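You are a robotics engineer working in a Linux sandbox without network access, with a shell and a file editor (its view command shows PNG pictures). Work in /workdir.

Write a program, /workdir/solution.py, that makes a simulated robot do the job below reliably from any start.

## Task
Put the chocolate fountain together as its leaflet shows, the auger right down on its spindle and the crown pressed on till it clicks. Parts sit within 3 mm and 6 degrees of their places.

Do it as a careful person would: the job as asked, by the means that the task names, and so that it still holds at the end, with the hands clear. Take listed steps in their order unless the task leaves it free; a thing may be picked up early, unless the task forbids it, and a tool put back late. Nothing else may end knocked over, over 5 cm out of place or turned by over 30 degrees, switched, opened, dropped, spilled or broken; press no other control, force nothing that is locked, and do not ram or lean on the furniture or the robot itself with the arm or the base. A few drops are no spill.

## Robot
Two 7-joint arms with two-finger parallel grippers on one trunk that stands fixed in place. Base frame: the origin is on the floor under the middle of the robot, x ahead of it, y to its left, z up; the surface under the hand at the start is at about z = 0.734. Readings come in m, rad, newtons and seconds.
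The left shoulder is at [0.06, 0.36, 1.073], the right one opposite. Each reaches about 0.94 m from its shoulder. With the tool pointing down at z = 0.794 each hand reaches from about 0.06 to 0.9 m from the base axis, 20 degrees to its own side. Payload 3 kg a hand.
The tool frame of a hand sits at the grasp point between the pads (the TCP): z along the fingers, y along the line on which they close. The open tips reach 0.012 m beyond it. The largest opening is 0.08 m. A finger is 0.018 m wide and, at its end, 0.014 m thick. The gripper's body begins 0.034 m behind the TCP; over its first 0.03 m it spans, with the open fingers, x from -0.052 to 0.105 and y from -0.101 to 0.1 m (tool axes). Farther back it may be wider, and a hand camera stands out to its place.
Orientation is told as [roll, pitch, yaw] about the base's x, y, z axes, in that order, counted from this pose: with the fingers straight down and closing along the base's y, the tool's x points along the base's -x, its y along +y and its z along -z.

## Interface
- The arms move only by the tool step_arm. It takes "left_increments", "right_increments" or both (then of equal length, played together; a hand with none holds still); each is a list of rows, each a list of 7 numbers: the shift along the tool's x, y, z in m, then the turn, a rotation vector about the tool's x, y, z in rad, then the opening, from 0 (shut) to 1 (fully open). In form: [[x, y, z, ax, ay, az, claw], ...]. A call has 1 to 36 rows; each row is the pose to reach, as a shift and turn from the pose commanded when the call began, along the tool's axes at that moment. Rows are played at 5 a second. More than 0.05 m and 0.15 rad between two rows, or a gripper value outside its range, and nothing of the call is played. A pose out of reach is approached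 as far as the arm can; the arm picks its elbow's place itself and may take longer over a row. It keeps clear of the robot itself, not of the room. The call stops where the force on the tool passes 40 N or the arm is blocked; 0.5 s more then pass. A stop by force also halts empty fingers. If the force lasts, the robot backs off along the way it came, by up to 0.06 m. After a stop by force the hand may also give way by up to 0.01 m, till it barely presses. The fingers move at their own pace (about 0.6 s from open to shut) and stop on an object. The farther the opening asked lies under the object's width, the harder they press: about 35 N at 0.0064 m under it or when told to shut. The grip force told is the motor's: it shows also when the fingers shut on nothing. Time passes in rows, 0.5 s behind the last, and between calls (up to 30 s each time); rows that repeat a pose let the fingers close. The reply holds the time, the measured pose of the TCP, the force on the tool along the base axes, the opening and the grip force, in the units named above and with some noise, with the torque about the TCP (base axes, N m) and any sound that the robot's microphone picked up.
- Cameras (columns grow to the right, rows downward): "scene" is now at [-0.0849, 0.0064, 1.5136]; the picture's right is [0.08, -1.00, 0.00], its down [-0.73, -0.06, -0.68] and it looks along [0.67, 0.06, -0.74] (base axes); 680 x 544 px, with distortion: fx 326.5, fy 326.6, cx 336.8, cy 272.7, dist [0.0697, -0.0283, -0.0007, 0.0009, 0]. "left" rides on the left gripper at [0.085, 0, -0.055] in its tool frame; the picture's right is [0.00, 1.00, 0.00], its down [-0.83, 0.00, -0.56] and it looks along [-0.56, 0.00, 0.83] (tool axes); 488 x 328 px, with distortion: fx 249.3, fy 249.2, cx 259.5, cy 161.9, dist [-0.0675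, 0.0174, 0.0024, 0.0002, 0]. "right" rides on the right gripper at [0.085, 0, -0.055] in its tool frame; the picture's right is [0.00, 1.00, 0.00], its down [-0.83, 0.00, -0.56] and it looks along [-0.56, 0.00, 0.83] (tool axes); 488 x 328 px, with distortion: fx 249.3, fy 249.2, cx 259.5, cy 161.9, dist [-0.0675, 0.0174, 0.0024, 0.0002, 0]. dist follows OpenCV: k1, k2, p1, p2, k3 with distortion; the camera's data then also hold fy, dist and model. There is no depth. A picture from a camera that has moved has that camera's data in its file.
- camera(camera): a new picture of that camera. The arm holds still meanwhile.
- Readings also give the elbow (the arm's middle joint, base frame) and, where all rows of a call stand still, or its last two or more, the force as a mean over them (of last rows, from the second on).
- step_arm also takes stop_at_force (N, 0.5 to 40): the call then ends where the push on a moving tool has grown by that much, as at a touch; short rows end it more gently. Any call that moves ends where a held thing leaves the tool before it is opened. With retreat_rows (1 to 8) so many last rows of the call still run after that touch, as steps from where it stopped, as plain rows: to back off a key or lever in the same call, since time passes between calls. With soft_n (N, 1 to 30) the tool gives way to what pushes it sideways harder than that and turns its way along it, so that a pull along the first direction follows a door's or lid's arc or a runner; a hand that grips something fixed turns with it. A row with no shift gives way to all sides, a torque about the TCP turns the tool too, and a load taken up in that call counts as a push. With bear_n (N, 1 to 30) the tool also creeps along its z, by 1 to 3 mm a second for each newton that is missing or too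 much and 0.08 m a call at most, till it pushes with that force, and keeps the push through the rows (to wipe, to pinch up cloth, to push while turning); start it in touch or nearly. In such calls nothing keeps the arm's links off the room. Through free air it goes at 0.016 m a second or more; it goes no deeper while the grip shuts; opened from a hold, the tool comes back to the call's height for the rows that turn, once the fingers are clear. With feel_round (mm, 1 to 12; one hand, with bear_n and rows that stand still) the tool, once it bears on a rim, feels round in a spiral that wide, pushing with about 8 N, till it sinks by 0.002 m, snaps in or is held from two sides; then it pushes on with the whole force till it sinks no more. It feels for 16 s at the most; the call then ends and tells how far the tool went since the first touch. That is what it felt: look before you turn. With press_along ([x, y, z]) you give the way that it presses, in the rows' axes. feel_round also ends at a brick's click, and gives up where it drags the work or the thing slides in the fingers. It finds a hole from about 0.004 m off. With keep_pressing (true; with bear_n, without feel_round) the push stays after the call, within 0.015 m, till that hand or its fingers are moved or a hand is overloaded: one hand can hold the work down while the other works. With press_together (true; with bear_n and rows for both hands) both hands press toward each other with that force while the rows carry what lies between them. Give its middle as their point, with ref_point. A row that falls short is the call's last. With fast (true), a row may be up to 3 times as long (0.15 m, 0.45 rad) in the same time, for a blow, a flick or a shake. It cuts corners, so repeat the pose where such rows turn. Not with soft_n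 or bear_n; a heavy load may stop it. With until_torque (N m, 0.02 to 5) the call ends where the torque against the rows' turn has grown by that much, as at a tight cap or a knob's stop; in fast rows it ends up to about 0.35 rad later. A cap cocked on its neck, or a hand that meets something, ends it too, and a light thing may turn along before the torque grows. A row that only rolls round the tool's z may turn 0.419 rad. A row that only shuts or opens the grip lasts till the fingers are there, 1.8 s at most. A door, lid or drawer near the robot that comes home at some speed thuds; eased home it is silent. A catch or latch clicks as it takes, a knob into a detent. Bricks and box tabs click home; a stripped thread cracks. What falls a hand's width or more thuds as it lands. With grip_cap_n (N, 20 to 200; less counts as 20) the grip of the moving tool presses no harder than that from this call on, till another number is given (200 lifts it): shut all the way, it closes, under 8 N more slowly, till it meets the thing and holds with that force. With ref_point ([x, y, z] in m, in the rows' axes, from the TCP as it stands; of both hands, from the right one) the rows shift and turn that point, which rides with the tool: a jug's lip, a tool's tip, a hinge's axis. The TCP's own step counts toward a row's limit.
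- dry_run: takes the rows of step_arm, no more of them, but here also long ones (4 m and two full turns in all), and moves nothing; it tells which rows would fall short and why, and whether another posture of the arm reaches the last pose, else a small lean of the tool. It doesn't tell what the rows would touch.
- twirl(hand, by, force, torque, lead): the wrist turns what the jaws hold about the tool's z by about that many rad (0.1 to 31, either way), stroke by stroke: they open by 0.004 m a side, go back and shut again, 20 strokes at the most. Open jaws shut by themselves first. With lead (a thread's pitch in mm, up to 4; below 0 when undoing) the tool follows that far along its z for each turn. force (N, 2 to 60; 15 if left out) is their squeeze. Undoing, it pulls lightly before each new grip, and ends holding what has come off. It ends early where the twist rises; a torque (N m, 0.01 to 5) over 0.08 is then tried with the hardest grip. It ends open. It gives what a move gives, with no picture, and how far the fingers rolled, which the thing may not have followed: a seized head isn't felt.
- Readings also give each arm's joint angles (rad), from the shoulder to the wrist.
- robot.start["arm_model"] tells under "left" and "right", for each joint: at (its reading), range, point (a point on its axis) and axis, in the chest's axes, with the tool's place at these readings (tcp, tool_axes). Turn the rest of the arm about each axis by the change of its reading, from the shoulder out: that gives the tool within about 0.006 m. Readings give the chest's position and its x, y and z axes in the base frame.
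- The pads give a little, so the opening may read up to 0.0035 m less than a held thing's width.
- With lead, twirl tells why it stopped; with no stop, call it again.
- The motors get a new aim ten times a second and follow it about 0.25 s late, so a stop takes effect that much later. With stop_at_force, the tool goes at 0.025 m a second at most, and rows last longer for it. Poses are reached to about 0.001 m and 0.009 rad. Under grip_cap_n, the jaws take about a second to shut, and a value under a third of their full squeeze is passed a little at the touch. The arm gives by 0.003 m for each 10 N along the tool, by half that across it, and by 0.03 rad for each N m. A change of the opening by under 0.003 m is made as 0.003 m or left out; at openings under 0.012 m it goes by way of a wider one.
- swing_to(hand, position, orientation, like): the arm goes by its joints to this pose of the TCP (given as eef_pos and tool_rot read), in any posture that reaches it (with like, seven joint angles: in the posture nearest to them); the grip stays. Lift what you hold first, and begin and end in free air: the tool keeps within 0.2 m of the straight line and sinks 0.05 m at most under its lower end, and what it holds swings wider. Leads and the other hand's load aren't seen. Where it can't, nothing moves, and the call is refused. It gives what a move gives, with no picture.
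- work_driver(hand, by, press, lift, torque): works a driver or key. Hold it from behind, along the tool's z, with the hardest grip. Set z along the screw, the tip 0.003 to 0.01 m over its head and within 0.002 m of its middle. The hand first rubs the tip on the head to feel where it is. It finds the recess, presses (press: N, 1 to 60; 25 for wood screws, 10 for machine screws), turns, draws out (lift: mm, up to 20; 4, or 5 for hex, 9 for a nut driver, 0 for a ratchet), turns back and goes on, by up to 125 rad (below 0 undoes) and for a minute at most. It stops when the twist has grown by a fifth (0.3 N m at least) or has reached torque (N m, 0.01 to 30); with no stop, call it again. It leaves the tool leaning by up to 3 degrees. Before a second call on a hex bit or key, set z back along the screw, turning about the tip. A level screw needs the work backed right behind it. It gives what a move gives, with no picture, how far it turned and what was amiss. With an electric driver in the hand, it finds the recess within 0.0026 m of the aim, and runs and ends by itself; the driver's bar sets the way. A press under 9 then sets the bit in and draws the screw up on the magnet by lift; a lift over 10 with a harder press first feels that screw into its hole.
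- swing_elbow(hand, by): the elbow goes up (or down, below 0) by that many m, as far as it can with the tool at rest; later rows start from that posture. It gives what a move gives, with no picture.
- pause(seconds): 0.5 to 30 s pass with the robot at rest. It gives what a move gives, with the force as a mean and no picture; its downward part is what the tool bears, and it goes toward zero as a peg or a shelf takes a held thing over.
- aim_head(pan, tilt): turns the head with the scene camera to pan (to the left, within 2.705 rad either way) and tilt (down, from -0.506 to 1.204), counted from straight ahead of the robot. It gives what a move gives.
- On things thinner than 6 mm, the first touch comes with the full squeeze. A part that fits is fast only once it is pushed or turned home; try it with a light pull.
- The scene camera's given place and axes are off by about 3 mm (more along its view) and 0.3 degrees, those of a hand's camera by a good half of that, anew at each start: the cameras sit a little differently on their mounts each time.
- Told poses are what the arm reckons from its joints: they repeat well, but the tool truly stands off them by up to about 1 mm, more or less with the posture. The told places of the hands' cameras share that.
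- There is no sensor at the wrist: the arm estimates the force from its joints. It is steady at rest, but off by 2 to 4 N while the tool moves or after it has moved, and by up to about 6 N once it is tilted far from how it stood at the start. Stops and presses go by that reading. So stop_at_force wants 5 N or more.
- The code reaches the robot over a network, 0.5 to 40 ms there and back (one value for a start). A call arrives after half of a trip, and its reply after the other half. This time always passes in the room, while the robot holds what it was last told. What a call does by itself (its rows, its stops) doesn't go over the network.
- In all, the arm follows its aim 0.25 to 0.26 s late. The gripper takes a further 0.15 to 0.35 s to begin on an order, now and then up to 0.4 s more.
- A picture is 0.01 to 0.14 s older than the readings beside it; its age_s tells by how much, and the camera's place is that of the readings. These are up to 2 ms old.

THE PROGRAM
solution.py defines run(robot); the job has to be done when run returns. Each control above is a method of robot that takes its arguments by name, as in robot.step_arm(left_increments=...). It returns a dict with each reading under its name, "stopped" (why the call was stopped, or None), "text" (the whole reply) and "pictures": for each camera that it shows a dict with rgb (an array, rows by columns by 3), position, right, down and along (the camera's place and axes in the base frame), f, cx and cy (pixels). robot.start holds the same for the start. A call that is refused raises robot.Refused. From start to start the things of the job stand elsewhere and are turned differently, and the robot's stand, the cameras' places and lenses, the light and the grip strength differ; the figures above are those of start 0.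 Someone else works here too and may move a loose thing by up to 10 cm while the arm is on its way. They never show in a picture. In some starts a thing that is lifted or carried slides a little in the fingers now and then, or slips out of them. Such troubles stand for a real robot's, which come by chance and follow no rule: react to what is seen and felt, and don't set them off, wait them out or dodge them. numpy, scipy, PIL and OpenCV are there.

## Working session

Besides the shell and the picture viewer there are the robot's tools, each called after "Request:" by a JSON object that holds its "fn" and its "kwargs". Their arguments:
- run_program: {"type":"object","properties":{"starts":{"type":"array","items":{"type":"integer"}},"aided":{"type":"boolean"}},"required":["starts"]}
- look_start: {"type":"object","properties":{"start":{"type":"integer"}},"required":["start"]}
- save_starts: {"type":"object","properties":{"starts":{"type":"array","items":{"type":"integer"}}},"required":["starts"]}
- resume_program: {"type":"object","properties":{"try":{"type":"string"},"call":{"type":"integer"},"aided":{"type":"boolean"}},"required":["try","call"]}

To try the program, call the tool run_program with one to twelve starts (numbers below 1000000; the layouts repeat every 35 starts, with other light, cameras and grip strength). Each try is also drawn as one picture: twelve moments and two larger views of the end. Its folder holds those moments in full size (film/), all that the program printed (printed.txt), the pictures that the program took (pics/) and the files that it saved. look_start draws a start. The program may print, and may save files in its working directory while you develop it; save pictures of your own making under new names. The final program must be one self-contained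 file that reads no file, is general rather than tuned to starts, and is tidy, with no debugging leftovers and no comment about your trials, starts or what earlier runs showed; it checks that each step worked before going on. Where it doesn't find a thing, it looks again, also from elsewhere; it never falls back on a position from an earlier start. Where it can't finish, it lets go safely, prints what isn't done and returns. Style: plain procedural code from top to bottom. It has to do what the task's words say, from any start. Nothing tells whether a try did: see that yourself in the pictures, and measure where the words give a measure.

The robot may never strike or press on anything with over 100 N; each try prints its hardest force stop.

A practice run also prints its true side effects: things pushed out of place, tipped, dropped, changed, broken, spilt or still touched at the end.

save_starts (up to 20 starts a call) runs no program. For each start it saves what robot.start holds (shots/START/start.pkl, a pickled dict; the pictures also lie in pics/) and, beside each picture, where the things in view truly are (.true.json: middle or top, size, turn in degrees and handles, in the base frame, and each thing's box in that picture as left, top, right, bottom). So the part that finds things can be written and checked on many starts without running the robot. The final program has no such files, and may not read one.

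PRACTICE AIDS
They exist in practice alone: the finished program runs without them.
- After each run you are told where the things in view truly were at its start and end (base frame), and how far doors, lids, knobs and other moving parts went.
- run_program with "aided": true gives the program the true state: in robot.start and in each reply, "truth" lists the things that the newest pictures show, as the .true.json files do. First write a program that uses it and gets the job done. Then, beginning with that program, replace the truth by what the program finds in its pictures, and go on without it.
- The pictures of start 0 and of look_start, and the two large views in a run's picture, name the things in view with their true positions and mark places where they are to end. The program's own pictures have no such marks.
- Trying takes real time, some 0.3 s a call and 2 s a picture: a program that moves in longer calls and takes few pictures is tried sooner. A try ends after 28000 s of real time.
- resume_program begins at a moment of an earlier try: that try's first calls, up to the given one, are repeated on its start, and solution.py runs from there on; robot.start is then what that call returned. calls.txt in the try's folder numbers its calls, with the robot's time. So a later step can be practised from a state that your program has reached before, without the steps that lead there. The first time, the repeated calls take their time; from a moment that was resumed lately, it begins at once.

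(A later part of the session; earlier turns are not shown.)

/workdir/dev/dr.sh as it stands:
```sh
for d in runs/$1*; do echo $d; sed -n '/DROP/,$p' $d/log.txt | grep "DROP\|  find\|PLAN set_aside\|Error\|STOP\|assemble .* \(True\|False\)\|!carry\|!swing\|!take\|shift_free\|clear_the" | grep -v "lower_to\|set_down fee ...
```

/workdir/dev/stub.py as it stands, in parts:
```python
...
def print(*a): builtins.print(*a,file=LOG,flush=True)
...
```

```bash
cd /workdir && cat src/e_task.py
```

```text
# ---------------------------------------------------------------- handling a part

def holds(w, hand):
    return abs(w["reading"][hand + "_finger_gap"] - w["held gap"]) < 4.5 * MM


def held_pose(w, hand):
    position, frame = tool_pose(w, hand)
    return position + frame @ w["held"][0], frame @ w["held"][1]


def held_height(w, hand):
    """The height of the held part's foot over the table, in mm."""
    return (held_pose(w, hand)[0][2] - w["table"]) / MM


def jaw_axes(w, hand):
    """Rows: the level directions across and along the line on which the jaws close, and up."""
    along = unit(tool_pose(w, hand)[1][:, 1] * [1, 1, 0])
    return np.array([np.cross(along, UP), along, UP])


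def correct_table(w, name):
    """Takes the table's height from a part that stands on it and was seen from close by."""
    change = w["things"][name][0][2] - w["table"]
    if name != "auger" and is_upright(w["things"][name]) and abs(change) < 5 * MM:
        w["table"] += change
        for other, pose in w["things"].items():
            w["things"][other] = (pose[0] + change * UP * (other != name), pose[1])


def come_over(robot, w, plan, place, frame):
    """Brings the plan's hand high over a place, in the plan's posture."""
    hand, high = plan["hand"], at_height(place, w["table"] + TRAVEL_HEIGHT)
    return make_room_for(robot, w, hand) and swing(robot, w, hand, high, frame, plan["joints"])


def reach_for(robot, w, name, plan):
    """Brings the open fingers round the part, checking on the way that it is still there.

    A standing auger keeps the height that it was found at: its flight shows no level rims.
    """
    hand, half, things = plan["hand"], half_height(name), w["things"]
    place, frame = grip_pose(w, things[name], *plan["hold"])
    free = come_over(robot, w, plan, place, frame) and move_to(robot, w, hand, place + 0.06 * UP)
    views, lying = [], abs(things[name][1][2]) < 0.95
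    tilt, loose = [4 * lying] * 3, np.array([1, 1, lying or name != "auger"])
    for shift, enough in ((7, 7, 5), SEEN_CLOSE), (3, SEEN_AGAIN if lying else SEEN_CLOSE):
        if free:
            views.append(look(robot, w, hand))
            pose, match = fit(views[-1:], name, things[name], things, loose * shift, tilt, half)
            if lying and len(views) == 1:
                pose, match = best_of([(pose, match), fit_fallen(views, name, pose, things, 0.5)])
            if match < enough:
                w["not there"] += [(name, place)] if lying else []
                return False
            things[name] = fit(views, name, pose, things, loose * 2, tilt, half)[0]
            place, frame = grip_pose(w, things[name], *plan["hold"])
            above = at_height(place, tool_pose(w, hand)[0][2])
            w["opening"][hand] = w["open gap"] / FULL_GAP
            move_to(robot, w, hand, above, frame if lying else None)
            free = feel_along(robot, w, hand, place - tool_pose(w, hand)[0], 5 * MM, 8)
    if not free:
        w["failed postures"].append(plan["joints"])
    return free


def take(robot, w, name, plan):
    """Grips the part as planned and notes how it sits in the hand. True if it is held."""
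    hand, (grip, _, lean) = plan["hand"], plan["hold"]
    w["open gap"] = open_gap(grip)
    if not reach_for(robot, w, name, plan):
        return False
    correct_table(w, name)
    (position, frame), (foot, axis) = tool_pose(w, hand), w["things"][name]
    w["held"] = as_gripped(grip, (foot - position) @ frame, axis @ frame)
    w["held at"], w["held gap"] = grip_height(grip, lean), grip[1] * MM
    set_gap(robot, w, hand, 0)
    return holds(w, hand)


def unhook(robot, w, hand):
    """Levels the jaws and draws them back, so that a rim that hangs behind a pad slides off."""
    here, now = tool_pose(w, hand)
    frames = tool_frame(*yaws_and_leans((-45, 35)))
    frame = frames[np.linalg.norm(frames - now, axis=(1, 2)).argmin()]
    if move_to(robot, w, hand, here, frame):
        feel_along(robot, w, hand, -0.05 * unit(frame[:, 2] * [1, 1, 0]), 4 * MM, 10)


def let_go(robot, w, hand, name):
    """Opens the fingers and draws them up from the part."""
    if w["opening"][hand] == 0:
        by_its_rim = holds(w, hand) and w["reading"][hand + "_finger_gap"] < 4 * MM
        w["things"][name] = held_pose(w, hand)
        set_gap(robot, w, hand, w["open gap"])
        if by_its_rim:
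            unhook(robot, w, hand)
    move_to(robot, w, hand, tool_pose(w, hand)[0] + 0.05 * UP, step=0.015)
    set_gap(robot, w, hand, FULL_GAP)


def look_at_held(robot, w, hand, name):
    """Measures how the part sits in the fingers, where it may have slid. Gives the view."""
    view = look(robot, w, hand)
    before, pivot, axes = held_pose(w, hand), w["held at"], jaw_axes(w, hand)
    pose, best = fit([view], name, before, w["things"], (1.5, 1, 0), (0.5, 1, 0), pivot, axes)
    for shift, tilt, enough in (((6, 1, 16), 8, 1), ((12, 1, 30), 35, SEEN_CLOSE)):
        if best < enough:
            slid, match = fit([view], name, before, w["things"], shift, (0.5, tilt, 0), pivot,
                              axes, 640)
            if match > best + 0.04:
                pose, best = slid, match
    position, frame = view["tool"]
    w["held"] = ((pose[0] - position) @ frame, pose[1] @ frame)
    w["things"][name] = pose
    return view


def sits_well(w, hand):
    """Whether the part is held about upright and about where it was gripped."""
    slid = w["held"][0] + w["held at"] * w["held"][1] - PAD * UP
    upright = held_pose(w, hand)[1][2] > np.cos(np.radians(12))
    return holds(w, hand) and upright and np.linalg.norm(slid) < 17 * MM


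def hold_at(robot, w, hand, foot):
    """Moves the held part's foot to a place nearby, and rights the part if it leans."""
    frame, axis = tool_pose(w, hand)[1], held_pose(w, hand)[1]
    if axis[2] < np.cos(np.radians(1.5)):
        frame = righting(axis) @ frame
    return move_to(robot, w, hand, foot - frame @ w["held"][0], frame, 0.01)


def lift_to(robot, w, hand, height):
    """Raises the held part straight up till its foot is at least this high (mm)."""
    here, missing = tool_pose(w, hand)[0], (height - held_height(w, hand)) * MM
    return missing < 2 * MM or move_to(robot, w, hand, here + missing * UP, step=0.016)


def lower_to(robot, w, hand, height, step):
    """Lowers the held part till its foot is at this height (mm). False if it met something."""
    drop = (held_height(w, hand) - height) * MM
    return drop < 0.5 * MM or feel_along(robot, w, hand, -drop * UP, step * MM)


def set_down(robot, w, hand, name, place, frame):
    """Sets the held part down at a place; a tall part is righted when it is nearly there."""
    def resting():
        skin = frame @ w["held"][0] + surface_points(name, frame @ w["held"][1])
        height = max(place[2] - skin[:, 2].min(), lowest_reach(w, frame))
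        return at_height(place - PAD * frame[:, 2], height)

    hover = 0.045 if name == "auger" else 0.012
    if not carry(robot, w, hand, name, resting() + (hover + 0.015) * UP, frame):
        place = at_height(place, w["table"])
    elif name in TALL and held_pose(w, hand)[1][2] > 0.7:
        for _ in range(2):
            if holds(w, hand):
                look_at_held(robot, w, hand, name)
                hold_at(robot, w, hand, place + hover * UP)
    for short, step in ((6 * MM, 5 * MM), (-2 * MM, 2 * MM)):
        here, frame = tool_pose(w, hand)
        drop = max(here[2] - resting()[2] - short, MM)
        if not (holds(w, hand) and feel_along(robot, w, hand, -drop * UP, step)):
            return


def set_aside(robot, w, name):
    """Moves a part that has fallen over or is hard to get at. False if no hand can take it."""
    plan = plan_standing_up(w, name)
    if plan is None and name in TALL and abs(w["things"][name][1][2]) < 0.9:
        plan = plan_laying_free(w, name)
    if plan:
        if take(robot, w, name, plan):
            set_down(robot, w, plan["hand"], name, plan["place"], plan["put"])
        let_go(robot, w, plan["hand"], name)
    return plan is not None


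def shift_free(robot, w, name):
    """Pushes or draws a part a little way over the table. False if there is no way to."""
    plan = plan_shift(w, name)
    if plan:
        hand, (start, end) = plan["hand"], plan["ends"]
        if come_over(robot, w, plan, start, plan["frame"]):
            set_gap(robot, w, hand, plan["gap"])
            if (move_to(robot, w, hand, start + 0.05 * UP)
                    and feel_along(robot, w, hand, -0.05 * UP, 4 * MM, 8)):
                if feel_along(robot, w, hand, end - start, 3 * MM, 10):
                    set_gap(robot, w, hand, 0)
                move_to(robot, w, hand, start, step=0.01)
                set_gap(robot, w, hand, plan["gap"])
            rise(robot, w, hand)
            set_gap(robot, w, hand, FULL_GAP)
    return plan is not None


def clear_the_way(robot, w, name):
    """Sets aside a later part that stands close to this one. False if there is none."""
    foot, axis = w["things"][name]
    skin = foot + surface_points(name, axis)
    for other in ORDER[ORDER.index(name) + 1:]:
        if other in w["things"] and distance_to(other, w["things"][other], skin).min() < 0.04:
            if set_aside(robot, w, other):
                locate(robot, w, other)
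                return True
    return False


def bring_within_reach(robot, w, name):
    """Sets a part aside early if the tower would later bar the way to it."""
    for _ in range(ATTEMPTS // 2):
        if name not in w["things"] or plan_fitting(when_due(w, name), name):
            return
        if not (set_aside(robot, w, name) and locate(robot, w, name)):
            return


# ---------------------------------------------------------------- putting a part on

def see_tower(w, view, name):
    """Measures what the held part goes on to in the same view. False if it isn't there.

    A tier leaves only the column's neck in sight; the crown hides that, but not the small tier.
    """
    things, target = w["things"], goes_on(name)
    mark = "small tier" if name == "crown" else target
    others = {other: pose for other, pose in things.items() if other != mark}
    shape = "column's neck" if name in TIERS else mark
    pose, match = fit([view], shape, things[mark], others, (4, 4, 0))
    if match > SEEN_FAINTLY:
        things[target] = (at_height(pose[0], things[target][0][2]), UP)
    return match > SEEN_FAINTLY


def line_up(robot, w, hand, name, nudge):
    """Holds the part upright and just over its place, by sight. True if it is there."""
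    look_at_held(robot, w, hand, name)
    hover = FITS[name]["hover"]
    place = at_height(w["things"][goes_on(name)][0], w["table"] + hover * MM)
    if not (sits_well(w, hand) and lift_to(robot, w, hand, hover)
            and hold_at(robot, w, hand, place)):
        return False
    w["things"][name] = held_pose(w, hand)
    view = look(robot, w, hand) if name == "auger" else look_at_held(robot, w, hand, name)
    if not see_tower(w, view, name):
        return False
    shift = (w["things"][goes_on(name)][0] - held_pose(w, hand)[0]) * [1, 1, 0]
    shift += np.multiply(nudge, MM) @ jaw_axes(w, hand)[:2]
    return move_to(robot, w, hand, tool_pose(w, hand)[0] + shift) and holds(w, hand)


def slide_on(robot, w, hand, name):
    """Lowers the part, slowly where it meets a rim and its seat. True if it got past the rim."""
    entry, seat = FITS[name]["entry"], FITS[name]["seat"]
    last_stretch = seat + (13 if name == "auger" else 5)
    for height, step in ((entry + 4, 5), (entry - 5, 2), (last_stretch, 5), (seat - 2, 2)):
        if not lower_to(robot, w, hand, height, step):
            break
    if name == "column" and holds(w, hand):
        look_at_held(robot, w, hand, name)
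    return holds(w, hand) and held_height(w, hand) < last_stretch + 1


def turn_till_it_drops(robot, w, hand):
    """Turns the auger by a sixth of a turn and back, bearing lightly, till it is on its spindle."""
    position, frame = tool_pose(w, hand)
    frames = turn(np.outer(np.arange(-4, 5) * 0.3, UP)) @ frame
    awkward = solve_arm(w, hand, position + PAD * (frame - frames)[:, :, 2], frames,
                        np.tile(w["reading"][hand + "_joint angles"], (9, 1)))[1]
    first = np.argmin([awkward[k:k + 5].sum() + 0.01 * abs(k - 2) for k in range(5)])
    for way in [-1] * (4 - first) + [1] * 4 + [-1] * 4:
        if held_height(w, hand) < FITS["auger"]["seat"] + 2 or not holds(w, hand):
            break
        spins = np.outer(np.arange(1, 9) / 8 * 0.3 * way, UP)
        play(robot, w, hand, 0 * spins, spins, bear_n=4, ref_point=[0, 0, PAD],
             press_along=(-UP @ tool_pose(w, hand)[1]).tolist())


def put_on(robot, w, name, plan):
    """Brings the held part to its seat; where that fails, back to where it was taken."""
    hand, frame, over = plan["hand"], plan["put"], FITS[name]["over"]
    origin = w["things"][name][0], tool_pose(w, hand)[1]
    inward = shoulder(w, hand) - w["things"]["base"][0]
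    beside = np.copysign(0.035, inward @ frame[:, 1]) * frame[:, 1] * (name == "auger")
    lifted = name not in TALL or lift_to(robot, w, hand, over)
    for nudge in NUDGES:
        place = w["things"]["base"][0] + over * MM * UP + beside - frame @ w["held"][0]
        if not (lifted and carry(robot, w, hand, name, place, frame)
                and line_up(robot, w, hand, name, nudge)):
            break
        if slide_on(robot, w, hand, name):
            if name == "auger":
                turn_till_it_drops(robot, w, hand)
            return True
        lifted = holds(w, hand) and lift_to(robot, w, hand, over)
        frame = tool_pose(w, hand)[1]
    if holds(w, hand):
        w["failed postures"].append(np.array(w["reading"][hand + "_joint angles"]))
        set_down(robot, w, hand, name, *origin)
    return False


def is_on(w, name):
    foot = w["things"][name][0]
    return on_tower(w, foot) and abs(foot[2] - seat_of(w, name)[2]) < 4 * MM


def seen_on(robot, w, hand, name):
    """Whether the hand that has just let go sees the part down on its seat."""
    view = look(robot, w, hand)
    w["things"][name], match = fit_on_tower(w, [view], name)
    return match > SEEN_SURELY and is_on(w, name)


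def assemble(robot, w, name):
    """Gets a part on to the fountain, finding it anew whenever something goes amiss."""
    w["failed postures"], stuck = [], 0
    if name not in w["things"] and not locate(robot, w, name):
        return False
    for _ in range(ATTEMPTS):
        plan = plan_fitting(w, name)
        if plan:
            placed = take(robot, w, name, plan) and put_on(robot, w, name, plan)
            let_go(robot, w, plan["hand"], name)
            if placed and seen_on(robot, w, plan["hand"], name):
                return True
        elif not (set_aside(robot, w, name) or shift_free(robot, w, name)
                  or clear_the_way(robot, w, name)):
            stuck += 1
        if stuck == 3 or not locate(robot, w, name):
            return False
        if is_on(w, name):
            return True
    return False


def press_crown(robot, w):
    """Presses on the crown's rim with both fingertips. True once it has clicked."""
    plan = plan_fitting(w, "crown")
    if "snap" in w["heard"] or plan is None:
        return "snap" in w["heard"]
    hand, frame = plan["hand"], grip_pose(w, w["things"]["crown"], *plan["hold"])[1]
    place = w["things"]["crown"][0] + 27 * MM * UP - 12 * MM * frame[:, 2]
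    if come_over(robot, w, plan, place, frame):
        set_gap(robot, w, hand, 44 * MM)
        for force in (28, 38):
            if "snap" not in w["heard"] and move_to(robot, w, hand, place, step=0.015):
                feel_along(robot, w, hand, -24 * MM * UP, 1 * MM, force)
        let_go(robot, w, hand, "crown")
    return "snap" in w["heard"]


def run(robot):
    start = robot.start
    w = {"reading": start, "heard": "", "opening": dict.fromkeys(HANDS, 1.0),
         "arms": start["arm_model"], "chest": np.array(start["chest position"]),
         "pad views": {hand: [] for hand in HANDS}, "mount": dict.fromkeys(HANDS, np.zeros(3)),
         "table": TABLE_GUESS, "things": {}, "leaflet": None, "failed postures": [], "done": [],
         "not there": [], "held": None, "held at": 0.0, "held gap": np.inf, "open gap": FULL_GAP}
    if survey(robot, w):
        for name in ORDER[1:]:
            bring_within_reach(robot, w, name)
        for name in ORDER:
            if not assemble(robot, w, name):
                break
            w["done"].append(name)
    missing = [name for name in ORDER if name not in w["done"]]
    clicked = not missing and press_crown(robot, w)
    for hand in HANDS:
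        park(robot, w, hand)
    if missing:
        print("Not done: these parts are not on the fountain:", ", ".join(missing))
    elif not clicked:
        print("Not done: the crown has not clicked home.")
    else:
        print("The fountain is put together.")
```

```bash
cd /workdir && cat src/c_see.py
```

```text
# ---------------------------------------------------------------- pictures and outlines

def edge_field(image):
    """Twice the angle of each edge's normal, as a vector that is about 1 long on the crest of
    any clear edge, however bright or dull the picture is."""
    across, down = (np.atleast_3d(cv2.Scharr(image, -1, *way)) for way in ((1, 0), (0, 1)))
    power = (across ** 2 + down ** 2).sum(2)
    crest = cv2.GaussianBlur(cv2.dilate(power, np.ones((7, 7), np.uint8)), (0, 0), 1.0)
    grain = 12 * float(np.percentile(power[::4, ::4], 35)) + 1e-9
    field = np.dstack([(across ** 2 - down ** 2).sum(2), (2 * across * down).sum(2)])
    return field / (crest + grain)[..., None]


def make_view(picture):
    """An undistorted, enlarged picture with its camera, its edges and its edges of colour."""
    lens = np.array([[picture["f"], 0, picture["cx"]], [0, picture["fy"], picture["cy"]],
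                     [0, 0, 1]])
    zoomed = np.diag([ZOOM, ZOOM, 1]) @ lens
    size = tuple(ZOOM * n for n in picture["rgb"].shape[1::-1])
    maps = cv2.initUndistortRectifyMap(lens, np.array(picture["dist"]), None, zoomed, size,
                                       cv2.CV_32FC1)
    rgb = cv2.remap(picture["rgb"].astype(np.float32), *maps, cv2.INTER_CUBIC,
                    borderMode=cv2.BORDER_REPLICATE)
    rgb = cv2.GaussianBlur(rgb, (0, 0), 0.6 * ZOOM)
    warmth = cv2.GaussianBlur(np.log((rgb[..., 0] + 40) / (rgb[..., 2] + 40)), (0, 0), 0.7 * ZOOM)
    edges = edge_field(rgb)
    axes = np.array([picture[key] for key in ("right", "down", "along")])
    return dict(rgb=rgb, edges=edges, tints=0.4 * edges + 0.8 * edge_field(warmth),
                eye=np.array(picture["position"]), matrix=zoomed @ axes,
                free=np.ones(size[::-1], np.float32))


def project(view, points):
    matrix = np.column_stack([view["matrix"], -view["matrix"] @ view["eye"]])
    pixels = cv2.perspectiveTransform(np.asarray(points, np.float32).reshape(1, -1, 3), matrix)
    return pixels.reshape(*points.shape[:-1], 2)


def sample(view, layer, points):
    """The layer's values where (rows of) points show; 0 outside the picture."""
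    pixels = project(view, points).reshape(-1, points.shape[-2], 2)
    values = cv2.remap(view[layer], pixels, None, cv2.INTER_LINEAR)
    return values.reshape(points.shape[:-1] + view[layer].shape[2:])


def expected_edges(view, points, tangents, weights):
    """What the edge field holds at points that lie on edges along these tangents, weighted."""
    u, v = unit(project(view, points + 0.5 * MM * tangents) - project(view, points)).T
    return (np.column_stack([v * v - u * u, -2 * u * v]) * weights[:, None]).astype(np.float32)


def agreement(view, layer, rows, expected):
    """How well each row of points lies on the edges expected."""
    return sample(view, layer, rows).reshape(len(rows), -1) @ expected.ravel()


def climb(score, spread, count=400, rounds=9):
    """The parameters within about `spread` of zero that score best, and their score."""
    chance = np.random.default_rng(0)
    spread = np.array(spread, float)
    tried = np.vstack([0 * spread, chance.uniform(-1, 1, (4 * count, len(spread))) * spread])
    for _ in range(rounds):
        scores = score(tried)
        best = tried[np.argsort(-scores)[:count // 16]]
        steps = chance.normal(size=(count, len(best))) @ (best - best.mean(0)) / len(best) ** 0.5
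        starts = best[(chance.random(count) ** 2 * len(best)).astype(int)]
        tried = np.vstack([best, starts + steps * chance.random((count, 1))])
    return best[0], float(scores.max())


def along_lines(corners, count):
    """Points and tangents on the middle stretches of a chain of straight edges."""
    points = np.linspace(corners[:-1], corners[1:], count + 4, axis=-2)[..., 2:-2, :]
    tangents = np.broadcast_to(unit(np.diff(corners, axis=0))[..., None, :], points.shape)
    return points.reshape(-1, 3), tangents.reshape(-1, 3)


def in_tool_frame(view):
    """A hand's view as seen from its tool, where whatever the hand holds stays put."""
    position, frame = view["tool"]
    return dict(view, eye=(view["eye"] - position) @ frame, matrix=view["matrix"] @ frame)


def mount_error(views):
    """How far a hand's camera sits from its told place, by where it sees the open pads."""
    edges = (np.array(PAD_EDGES) * MM + [0, FULL_GAP / 2, 0])
    points, tangents = np.hstack([along_lines(edges * [1, side, 1], 7) for side in (-1, 1)])
    expected = expected_edges(views[0], points, tangents, np.ones(len(points)) / len(points))

    def score(errors):
        seen = (points - errors[:, None, :3]) @ turn(errors[:, 3:] * unit(views[0]["eye"]))
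        return np.mean([agreement(view, "edges", seen, expected) for view in views], 0)

    error, match = climb(score, [7 * MM, 6 * MM, 7 * MM, 0.01], 800)
    return error[:3] * (match > 0.5)


def mask_fingers(view, gap):
    position, frame = view["tool"]
    for side in (-1, 1):
        for piece in FINGER_PIECES:
            corners = [(x, side * (gap / MM / 2 + y), z) for y, z in piece for x in (-11, 11)]
            pixels = project(view, position + np.array(corners) * MM @ frame.T)
            cv2.fillConvexPoly(view["free"], cv2.convexHull(pixels.astype(np.int32)), 0)


def hidden_by(name, pose, points, eye):
    """Which of the points a thing hides from the eye."""
    frame = axis_frame(pose[1])
    start, ray = (points - pose[0]) @ frame / MM, unit(eye - points) @ frame
    r, z = np.array(PROFILES[name], float)[:, :2].T
    wider, higher = np.diff(r), np.diff(z) + 1e-3
    at_start = r[:-1] + (start[:, 2:] - z[:-1]) * wider / higher
    growth = ray[:, 2:] * wider / higher
    a = (ray[:, :2] ** 2).sum(1)[:, None] - growth ** 2
    b = (ray[:, :2] * start[:, :2]).sum(1)[:, None] - at_start * growth
    c = (start[:, :2] ** 2).sum(1)[:, None] - at_start ** 2
    with np.errstate(invalid="ignore", divide="ignore"):
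        far = (-b + np.multiply.outer([-1, 1], np.sqrt(b * b - a * c))) / a
        share = (start[:, 2:] + far * ray[:, 2:] - z[:-1]) / higher
        return ((far > 1.0) & (share >= 0) & (share <= 1)).any((0, 2))


def outline(name, pose, eye, spacing=3.0):
    """Points (from the foot), tangents and weights of the rims and silhouettes that the eye sees.

    The weights add up to 1, or to less where a long thing is seen from its end.
    """
    frame = axis_frame(pose[1])
    x, y, height = (eye - pose[0]) @ frame / MM
    profile = np.array(PROFILES[name], float)
    marks = [(r, z, a, 0, 0, weight) for r, z, weight in profile[profile[:, 2] > 0]
             for a in np.linspace(0, 2 * np.pi, int(25 * r ** 0.5 / spacing), endpoint=False)]
    for first, second in zip(profile[:-1, :2], profile[1:, :2]):
        wider, higher = second - first
        reach = first[0] * higher + (height - first[1]) * wider
        if abs(reach) < abs(higher) * np.hypot(x, y):
            angle = np.arccos(reach / higher / np.hypot(x, y))
            count = int(np.hypot(wider, higher) / spacing + 0.7)
            marks += [(*(first + (k + 0.5) / count * (second - first)),
                       np.arctan2(y, x) + side * angle, wider, higher, 1)
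                      for k in range(count) for side in (-1, 1)]
    r, z, angle, wider, higher, weights = np.array(marks).T[..., None]
    outward = np.hstack([np.cos(angle), np.sin(angle), 0 * angle]) @ frame.T
    points = (r * outward + z * pose[1]) * MM
    rays = unit(eye - pose[0] - points)
    tangents = unit(np.where(higher == 0, np.cross(outward, pose[1]),
                             wider * outward + higher * pose[1]))
    weights = weights[:, 0] * np.linalg.norm(np.cross(rays, tangents), axis=1)
    facing, on_step = 3 * rays @ pose[1], (name == "column") & np.isin(z[:, 0], COLUMN_STEPS)
    clarity = np.where(on_step, np.clip(facing, 0, 1), np.clip(np.abs(facing), 0.3, 1))
    weights *= np.where(higher[:, 0] == 0, clarity, 1)
    seen = ~hidden_by(name, pose, pose[0] + points, eye)
    whole = max(weights[seen].sum(), 1.8 * np.ptp(profile[:, 1]) / spacing)
    return points[seen], tangents[seen], weights[seen] / whole


def visible_outline(view, name, pose, others):
    """The outline without what fingers, other things or the picture's frame hide."""
    points, tangents, weights = outline(name, pose, view["eye"])
    places = pose[0] + points
    weights = weights * sample(view, "free", places)
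    weights[(places - view["eye"]) @ view["matrix"][2] < 0.02] = 0
    for other, place in others.items():
        if other != name and weights.any():
            weights[hidden_by(other, place, places, view["eye"])] = 0
    seen = weights > 0
    return points[seen], expected_edges(view, places, tangents, weights)[seen], weights.sum()


def layer_for(name):
    return "tints" if name == "auger" else "edges"


def fit(views, name, pose, others, shift, tilt=(0, 0, 0), pivot=0.0, axes=np.eye(3), count=240,
        least=0.05):
    """The pose near the given one that matches the views best, and how well it does (0 to 1).

    shift (mm) and tilt (degrees) bound the search along and about the three axes; the thing
    tilts about the point `pivot` up its own axis. The match suffers where the views together
    show less than the share `least` of an outline.
    """
    bounds = np.concatenate([np.multiply(shift, MM), np.radians(tilt)])
    for spread in (bounds, np.minimum(bounds, [1.5 * MM] * 3 + [0.02] * 3)):
        outlines = [(view, *visible_outline(view, name, pose, others)) for view in views]
        total = sum(share for *_, share in outlines)
        if total < 0.05:
            return pose, 0.0
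        lever = pivot * pose[1]

        def score(changes):
            middles = pose[0] + lever + changes[:, None, :3] @ axes
            turned = turn(-changes[:, 3:] @ axes)
            match = sum(agreement(view, layer_for(name), middles + (points - lever) @ turned, edges)
                        for view, points, edges, share in outlines if share)
            return match / max(total, least) - 0.015 * ((changes / (bounds + 1e-9)) ** 2).sum(1)

        change, match = climb(score, spread, count, 7)
        axis = turn(change[3:] @ axes) @ pose[1]
        pose = (pose[0] + lever + change[:3] @ axes - pivot * axis, axis)
    return pose, match


def fit_fallen(views, name, pose, others, least, slope=0):
    """A wide and thorough fit, since shadow and highlights resemble a lying part's outline.

    With a slope (degrees), one end is first raised as if it lay on something.
    """
    half, loose = half_height(name), 4 if slope else 1
    axis = turn(np.radians(slope) * axis_frame(pose[1])[:, 1]) @ pose[1]
    foot = pose[0] + half * (pose[1] - axis + abs(axis[2] - pose[1][2]) * UP)
    return fit(views, name, (foot, axis), others, (2 * loose, 22, 30), (3, loose, 0), half,
               axis_frame(axis).T, 4000, least)


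def best_of(found):
    return max(found, key=lambda pose_and_match: pose_and_match[1])


def fountain_heights(w):
    """The height of the fountain's top as it stands, for each mm out from its axis."""
    heights = np.full(400, w["table"])
    for name in ["base"] + w["done"]:
        r, z = along_polygon(np.array(PROFILES[name])[:, :2], 0.5).T
        np.maximum.at(heights, r.astype(int), w["things"][name][0][2] + z * MM)
    return heights


def resting_feet(w, name, axis, places, ground):
    """The part's foot with its middle over each place: on the free table, or on a given ground."""
    skin, lever = surface_points(name, axis), half_height(name) * axis
    feet = (places - lever) * [1, 1, 0] + (w["table"] - skin[:, 2].min()) * UP
    if ground is None:
        return feet[room_round(w, name, feet + lever - abs(lever[2]) * UP) > 10 * MM]
    offsets = (feet - w["things"]["base"][0]) @ [1, 1j, 0]
    near = np.abs(offsets + lever @ [1, 1j, 0]) < 0.09 + half_height(name) / 2
    radii = np.abs(offsets[near, None] + skin[::3] @ [1, 1j, 0]) / MM
    heights = (ground[radii.astype(int)] - skin[::3, 2]).max(1)
    return np.column_stack([feet[near, :2], heights])


def likely_poses(w, views, name, axes, middle, radius, step, ground):
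    """The poses that match best on a coarse grid round a place, with these axes."""
    blur = 1.2 if len(axes) == 1 else 2.2
    soft = [dict(view, soft=cv2.GaussianBlur(view[layer_for(name)], (0, 0), blur)
                 * view["free"][..., None]) for view in views]
    tile = np.mgrid[-20:20, -20:20, :1].reshape(3, -1).T * step
    count = int(np.ceil(radius / (40 * step) - 0.5))
    corners = np.mgrid[-count:count + 1, -count:count + 1, :1].reshape(3, -1).T * 40 * step
    peaks = []
    for corner in corners[np.linalg.norm(corners, axis=1) < radius + 20 * step]:
        for axis in axes:
            feet = resting_feet(w, name, axis, middle + corner + tile, ground)
            if len(feet):
                match, seen, foot = 0, 1.0, np.median(feet, 0)
                for view in soft:
                    points, tangents, weights = outline(name, (foot, axis), view["eye"], 6.0)
                    rows = np.float32(feet)[:, None] + np.float32(points)
                    edges = expected_edges(view, foot + points, tangents, weights)
                    match = match + agreement(view, "soft", rows, edges)
                    seen = seen + sample(view, "free", rows[:, ::9]).mean(1)
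                peaks.append((np.max(match / seen), (feet[np.argmax(match / seen)], axis)))
    peaks.sort(key=lambda peak: -peak[0])
    return [pose for _, pose in peaks[:8 + min(len(axes) // 3, 32)]]


def search(w, views, name, axes, middle, radius, step=3 * MM, ground=None):
    """The likeliest pose of a thing round a place, with one of these axes, and its match."""
    things, half, least = w["things"], half_height(name), min(0.75 * len(views), 1.5)
    slack = 14 if name in TALL and len(axes) > 1 else 4
    shift, tilt = (slack, slack, 8), (10, 10, 10)
    if ground is None:
        shift, tilt = (slack, slack, 0), (0, 0, 5)
    found = [((middle, UP), 0.0)]
    for pose in likely_poses(w, views, name, axes, middle, radius, step, ground):
        found.append(fit(views, name, pose, things, shift, tilt, half, count=24 * slack,
                         least=least))
    if name in TALL and len(axes) > 1:
        pose = best_of(found)[0]
        propped = ground is None and clearance(w, name, pose) < 10 * MM
        for slope in (0, -10, 10, -20, 20) if propped else (0,):
            found.append(fit_fallen(views, name, pose, things, least, slope))
    return best_of(found)


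def find_leaflet(w, view):
    """The middle of the front foot of the card behind the base, and the way that it leans."""
    top = CARD_SLOPE * np.array([np.sin(CARD_LEAN), 0, np.cos(CARD_LEAN)])
    side = np.array([0, CARD_WIDTH / 2, 0])
    points, tangents = along_lines(np.array([side, side + top, top - side, -side, side]), 20)
    weights = np.ones(len(points)) / len(points)
    view = dict(view, soft=cv2.GaussianBlur(view["edges"], (0, 0), 1.0))
    behind = np.mgrid[20:100, -55:55, :1].reshape(3, -1).T * 4 * MM
    peaks = []
    for frame in turn(np.outer(np.radians(np.arange(-75, 75, 1.5)), UP)):
        feet, corners = w["things"]["base"][0] + behind @ frame.T, points @ frame.T
        edges = expected_edges(view, feet.mean(0) + corners, tangents @ frame.T, weights)
        match = agreement(view, "soft", feet[:, None] + corners, edges)
        peaks.append(((feet[match.argmax()], frame[:, 0]), match.max()))
    return best_of(peaks)[0]


def against_table(w, view, spots):
    """The view's colours as logs of their ratio to the bare table's among the spots, or None."""
    bare = (room_round(w, None, spots) > 0.03) & (sample(view, "free", spots) > 0.9)
    if bare.sum() < 50:
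        return None
    return np.log(np.maximum(view["rgb"], 5) / np.median(sample(view, "rgb", spots[bare]) + 1, 0))


def stress_colours(w, view):
    """The view, with edges counting less where nothing is steel grey, or creamy like the auger."""
    ratio = against_table(w, view, w["table spots"])
    if ratio is None:
        return view
    red, green, blue = cv2.split(cv2.GaussianBlur(ratio, (0, 0), 1.5))
    cream = np.clip((red - blue) / 0.08, 0, 1) * np.clip(green / 0.2 + 1.5, 0, 1)
    grey = np.float32(np.abs(red - blue) < 0.3)
    cream, grey = (cv2.dilate(cv2.erode(colour, np.ones((3, 3))), np.ones((size, size)))[..., None]
                   for colour, size in ((cream, 25), (grey, 13)))
    return dict(view, tints=view["tints"] * (1 + cream) / 2, edges=view["edges"] * (1 + grey) / 2)


def find_table_spots(w, views):
    """Spots that are surely on the table: between the things that stand on it, and well inside
    stretches that several views show in the colour that it has there."""
    card, back = w["leaflet"]
    places = np.array([card] + [foot for foot, _ in w["things"].values()])
    between = np.random.default_rng(0).dirichlet([0.2] * len(places), 2000) @ places
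    between[:, 2] = w["table"]
    grid = w["things"]["base"][0] + np.mgrid[-90:90, -90:90, :1].T[0] * 5 * MM
    votes = np.zeros(grid.shape[:2])
    for view in views:
        ratio = against_table(w, view, between)
        if ratio is not None:
            plain = (np.abs(ratio.mean(2)) < 0.3) & (np.ptp(ratio, axis=2) < 0.1)
            votes += sample(dict(view, vote=np.where(plain, 1, -0.4) * view["free"]), "vote", grid)
    margin = cv2.distanceTransform(np.uint8(np.pad(votes, 1) > 1.5), cv2.DIST_L2, 5) * 5 * MM
    nearby = (np.linalg.norm(grid - grid[90, 90], axis=2) < 0.38) & ((grid - card) @ back < 0)
    return np.vstack([between, grid[nearby & (margin[1:-1, 1:-1] > 0.06)]])
```

```bash
cd /workdir && sh dev/dr.sh 046_start94 40 2>&1 | cut -c1-200 | head -70; ls runs/046_start94 runs/046_start94/film | head -40
```

```text
runs/046_start94
!DROP auger h 229 r 97
 !carry auger False h 228.5 F [-0.3, 0.2, 0.3] gap 0.0197
 auger m 0.35 tilt 89.6 err [2. 0. 0.6] tt 90 r 198 z 12
 auger m 0.36 tilt 89.1 err [ 1.7 -0. 0.6] tt 90 r 198 z 12
PLAN set_aside auger right grip 156 lean 40 cost 2.5
 auger m 0.56 tilt 0.0 err [ 1.1 -0.6 -0.1] tt 0 r 142 z 85
 auger m 0.57 tilt 0.0 err [ 1.8 -0.6 -0.1] tt 0 r 142 z 85
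 STOP lift_to move_to row 6 (left hand): the held thing left the tool; [0.0
 auger m 0.36 tilt 90.0 err [ 1.6 -0.2 -0.2] tt 90 r 226 z 12
 auger m 0.38 tilt 90.0 err [ 1.2 -0.2 -0. ] tt 90 r 226 z 12
PLAN set_aside auger NONE t 238.9
PLAN set_aside auger NONE t 238.9
 !shift_free auger False
PLAN set_aside small tier right grip 28.5 lean 0 cost 0.1
 small tier m 0.58 tilt 0.0 err [ 1. -0.5 0.2] tt 0 r 165 z 17
 small tier m 0.56 tilt 0.0 err [ 1.1 -0.6 0.2] tt 0 r 165 z 17
 !clear_the_way auger True
 auger m 0.38 tilt 90.0 err [ 1.7 -0.2 1.4] tt 90 r 226 z 12
 auger m 0.40 tilt 89.9 err [ 1.4 -0.3 1.2] tt 90 r 226 z 12
PLAN set_aside auger NONE t 314.6
PLAN set_aside auger NONE t 314.6
 !shift_free auger False
PLAN set_aside small tier right grip 28.5 lean 0 cost 0.0
 small tier m 0.55 tilt 0.0 err [ 1.4 -0.6 0.4] tt 0 r 166 z 17
 small tier m 0.53 tilt 0.0 err [ 1.4 -0.7 0.4] tt 0 r 166 z 17
 !clear_the_way auger True
 auger m 0.38 tilt 90.0 err [ 1.4 -0.6 0.7] tt 90 r 226 z 12
 auger m 0.40 tilt 90.1 err [ 1.3 -0.3 1. ] tt 90 r 226 z 12
PLAN set_aside auger NONE t 382.1
PLAN set_aside auger NONE t 382.1
 !shift_free auger False
PLAN set_aside small tier right grip 28.5 lean 0 cost 0.0
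 small tier m 0.58 tilt 0.0 err [ 1. -0.9 0. ] tt 0 r 165 z 17
 small tier m 0.55 tilt 0.0 err [ 1. -1.2 0. ] tt 0 r 165 z 17
 !clear_the_way auger True
 auger m 0.38 tilt 90.1 err [ 1.4 -0.9 0.7] tt 90 r 226 z 12
 auger m 0.40 tilt 90.1 err [ 1.2 -0.7 0.9] tt 90 r 226 z 12
PLAN set_aside auger NONE t 460.8
PLAN set_aside auger NONE t 460.8
 !shift_free auger False
runs/046_start94:
calls.txt
film
film.png
log.txt
pics
printed.txt
rec.pkl
solution.py

runs/046_start94/film:
00_0s.png
01_35s.png
02_66s.png
03_90s.png
04_142s.png
05_185s.png
06_266s.png
07_346s.png
08_456s.png
09_572s.png
10_744s.png
11_902s.png
```

View /workdir/runs/046_start94/film.png

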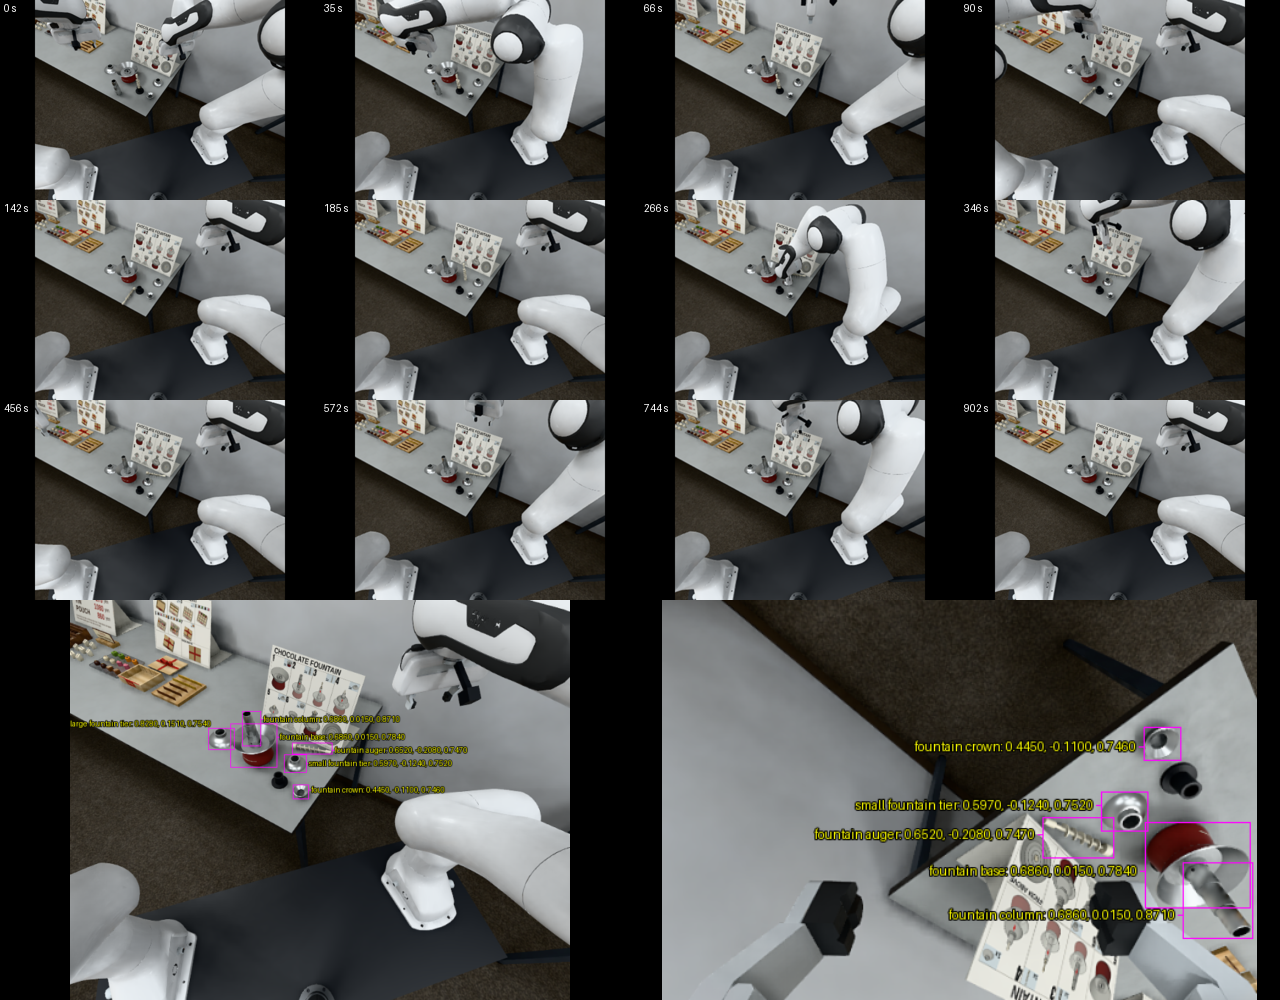

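```bash
cd /workdir && cat src/*.py > solution.py && python3 -m py_compile solution.py && wc -l solution.py && awk 'length>100' solution.py | wc -l; python3 -m pyflakes solution.py 2>&1 | head; python3 - <<'E'
import ast,re
s=open('solution.py').read()
t=ast.parse(s)
names=[]
for n in t.body:
    if isinstance(n,ast.FunctionDef): names.append(n.name)
    elif isinstance(n,ast.Assign):
        for x in ast.walk(n.targets[0]):
            if isinstance(x,ast.Name): names.append(x.id)
print([n for n in names if len(re.findall(r'\b'+n+r'\b',s))<2])
E
rm -rf src_v4; cp -r src src_v4; cp solution.py /tmp/solution_v4.py
```

```text
1636 solution.py
0
python3.13: No module named pyflakes
['run']
```

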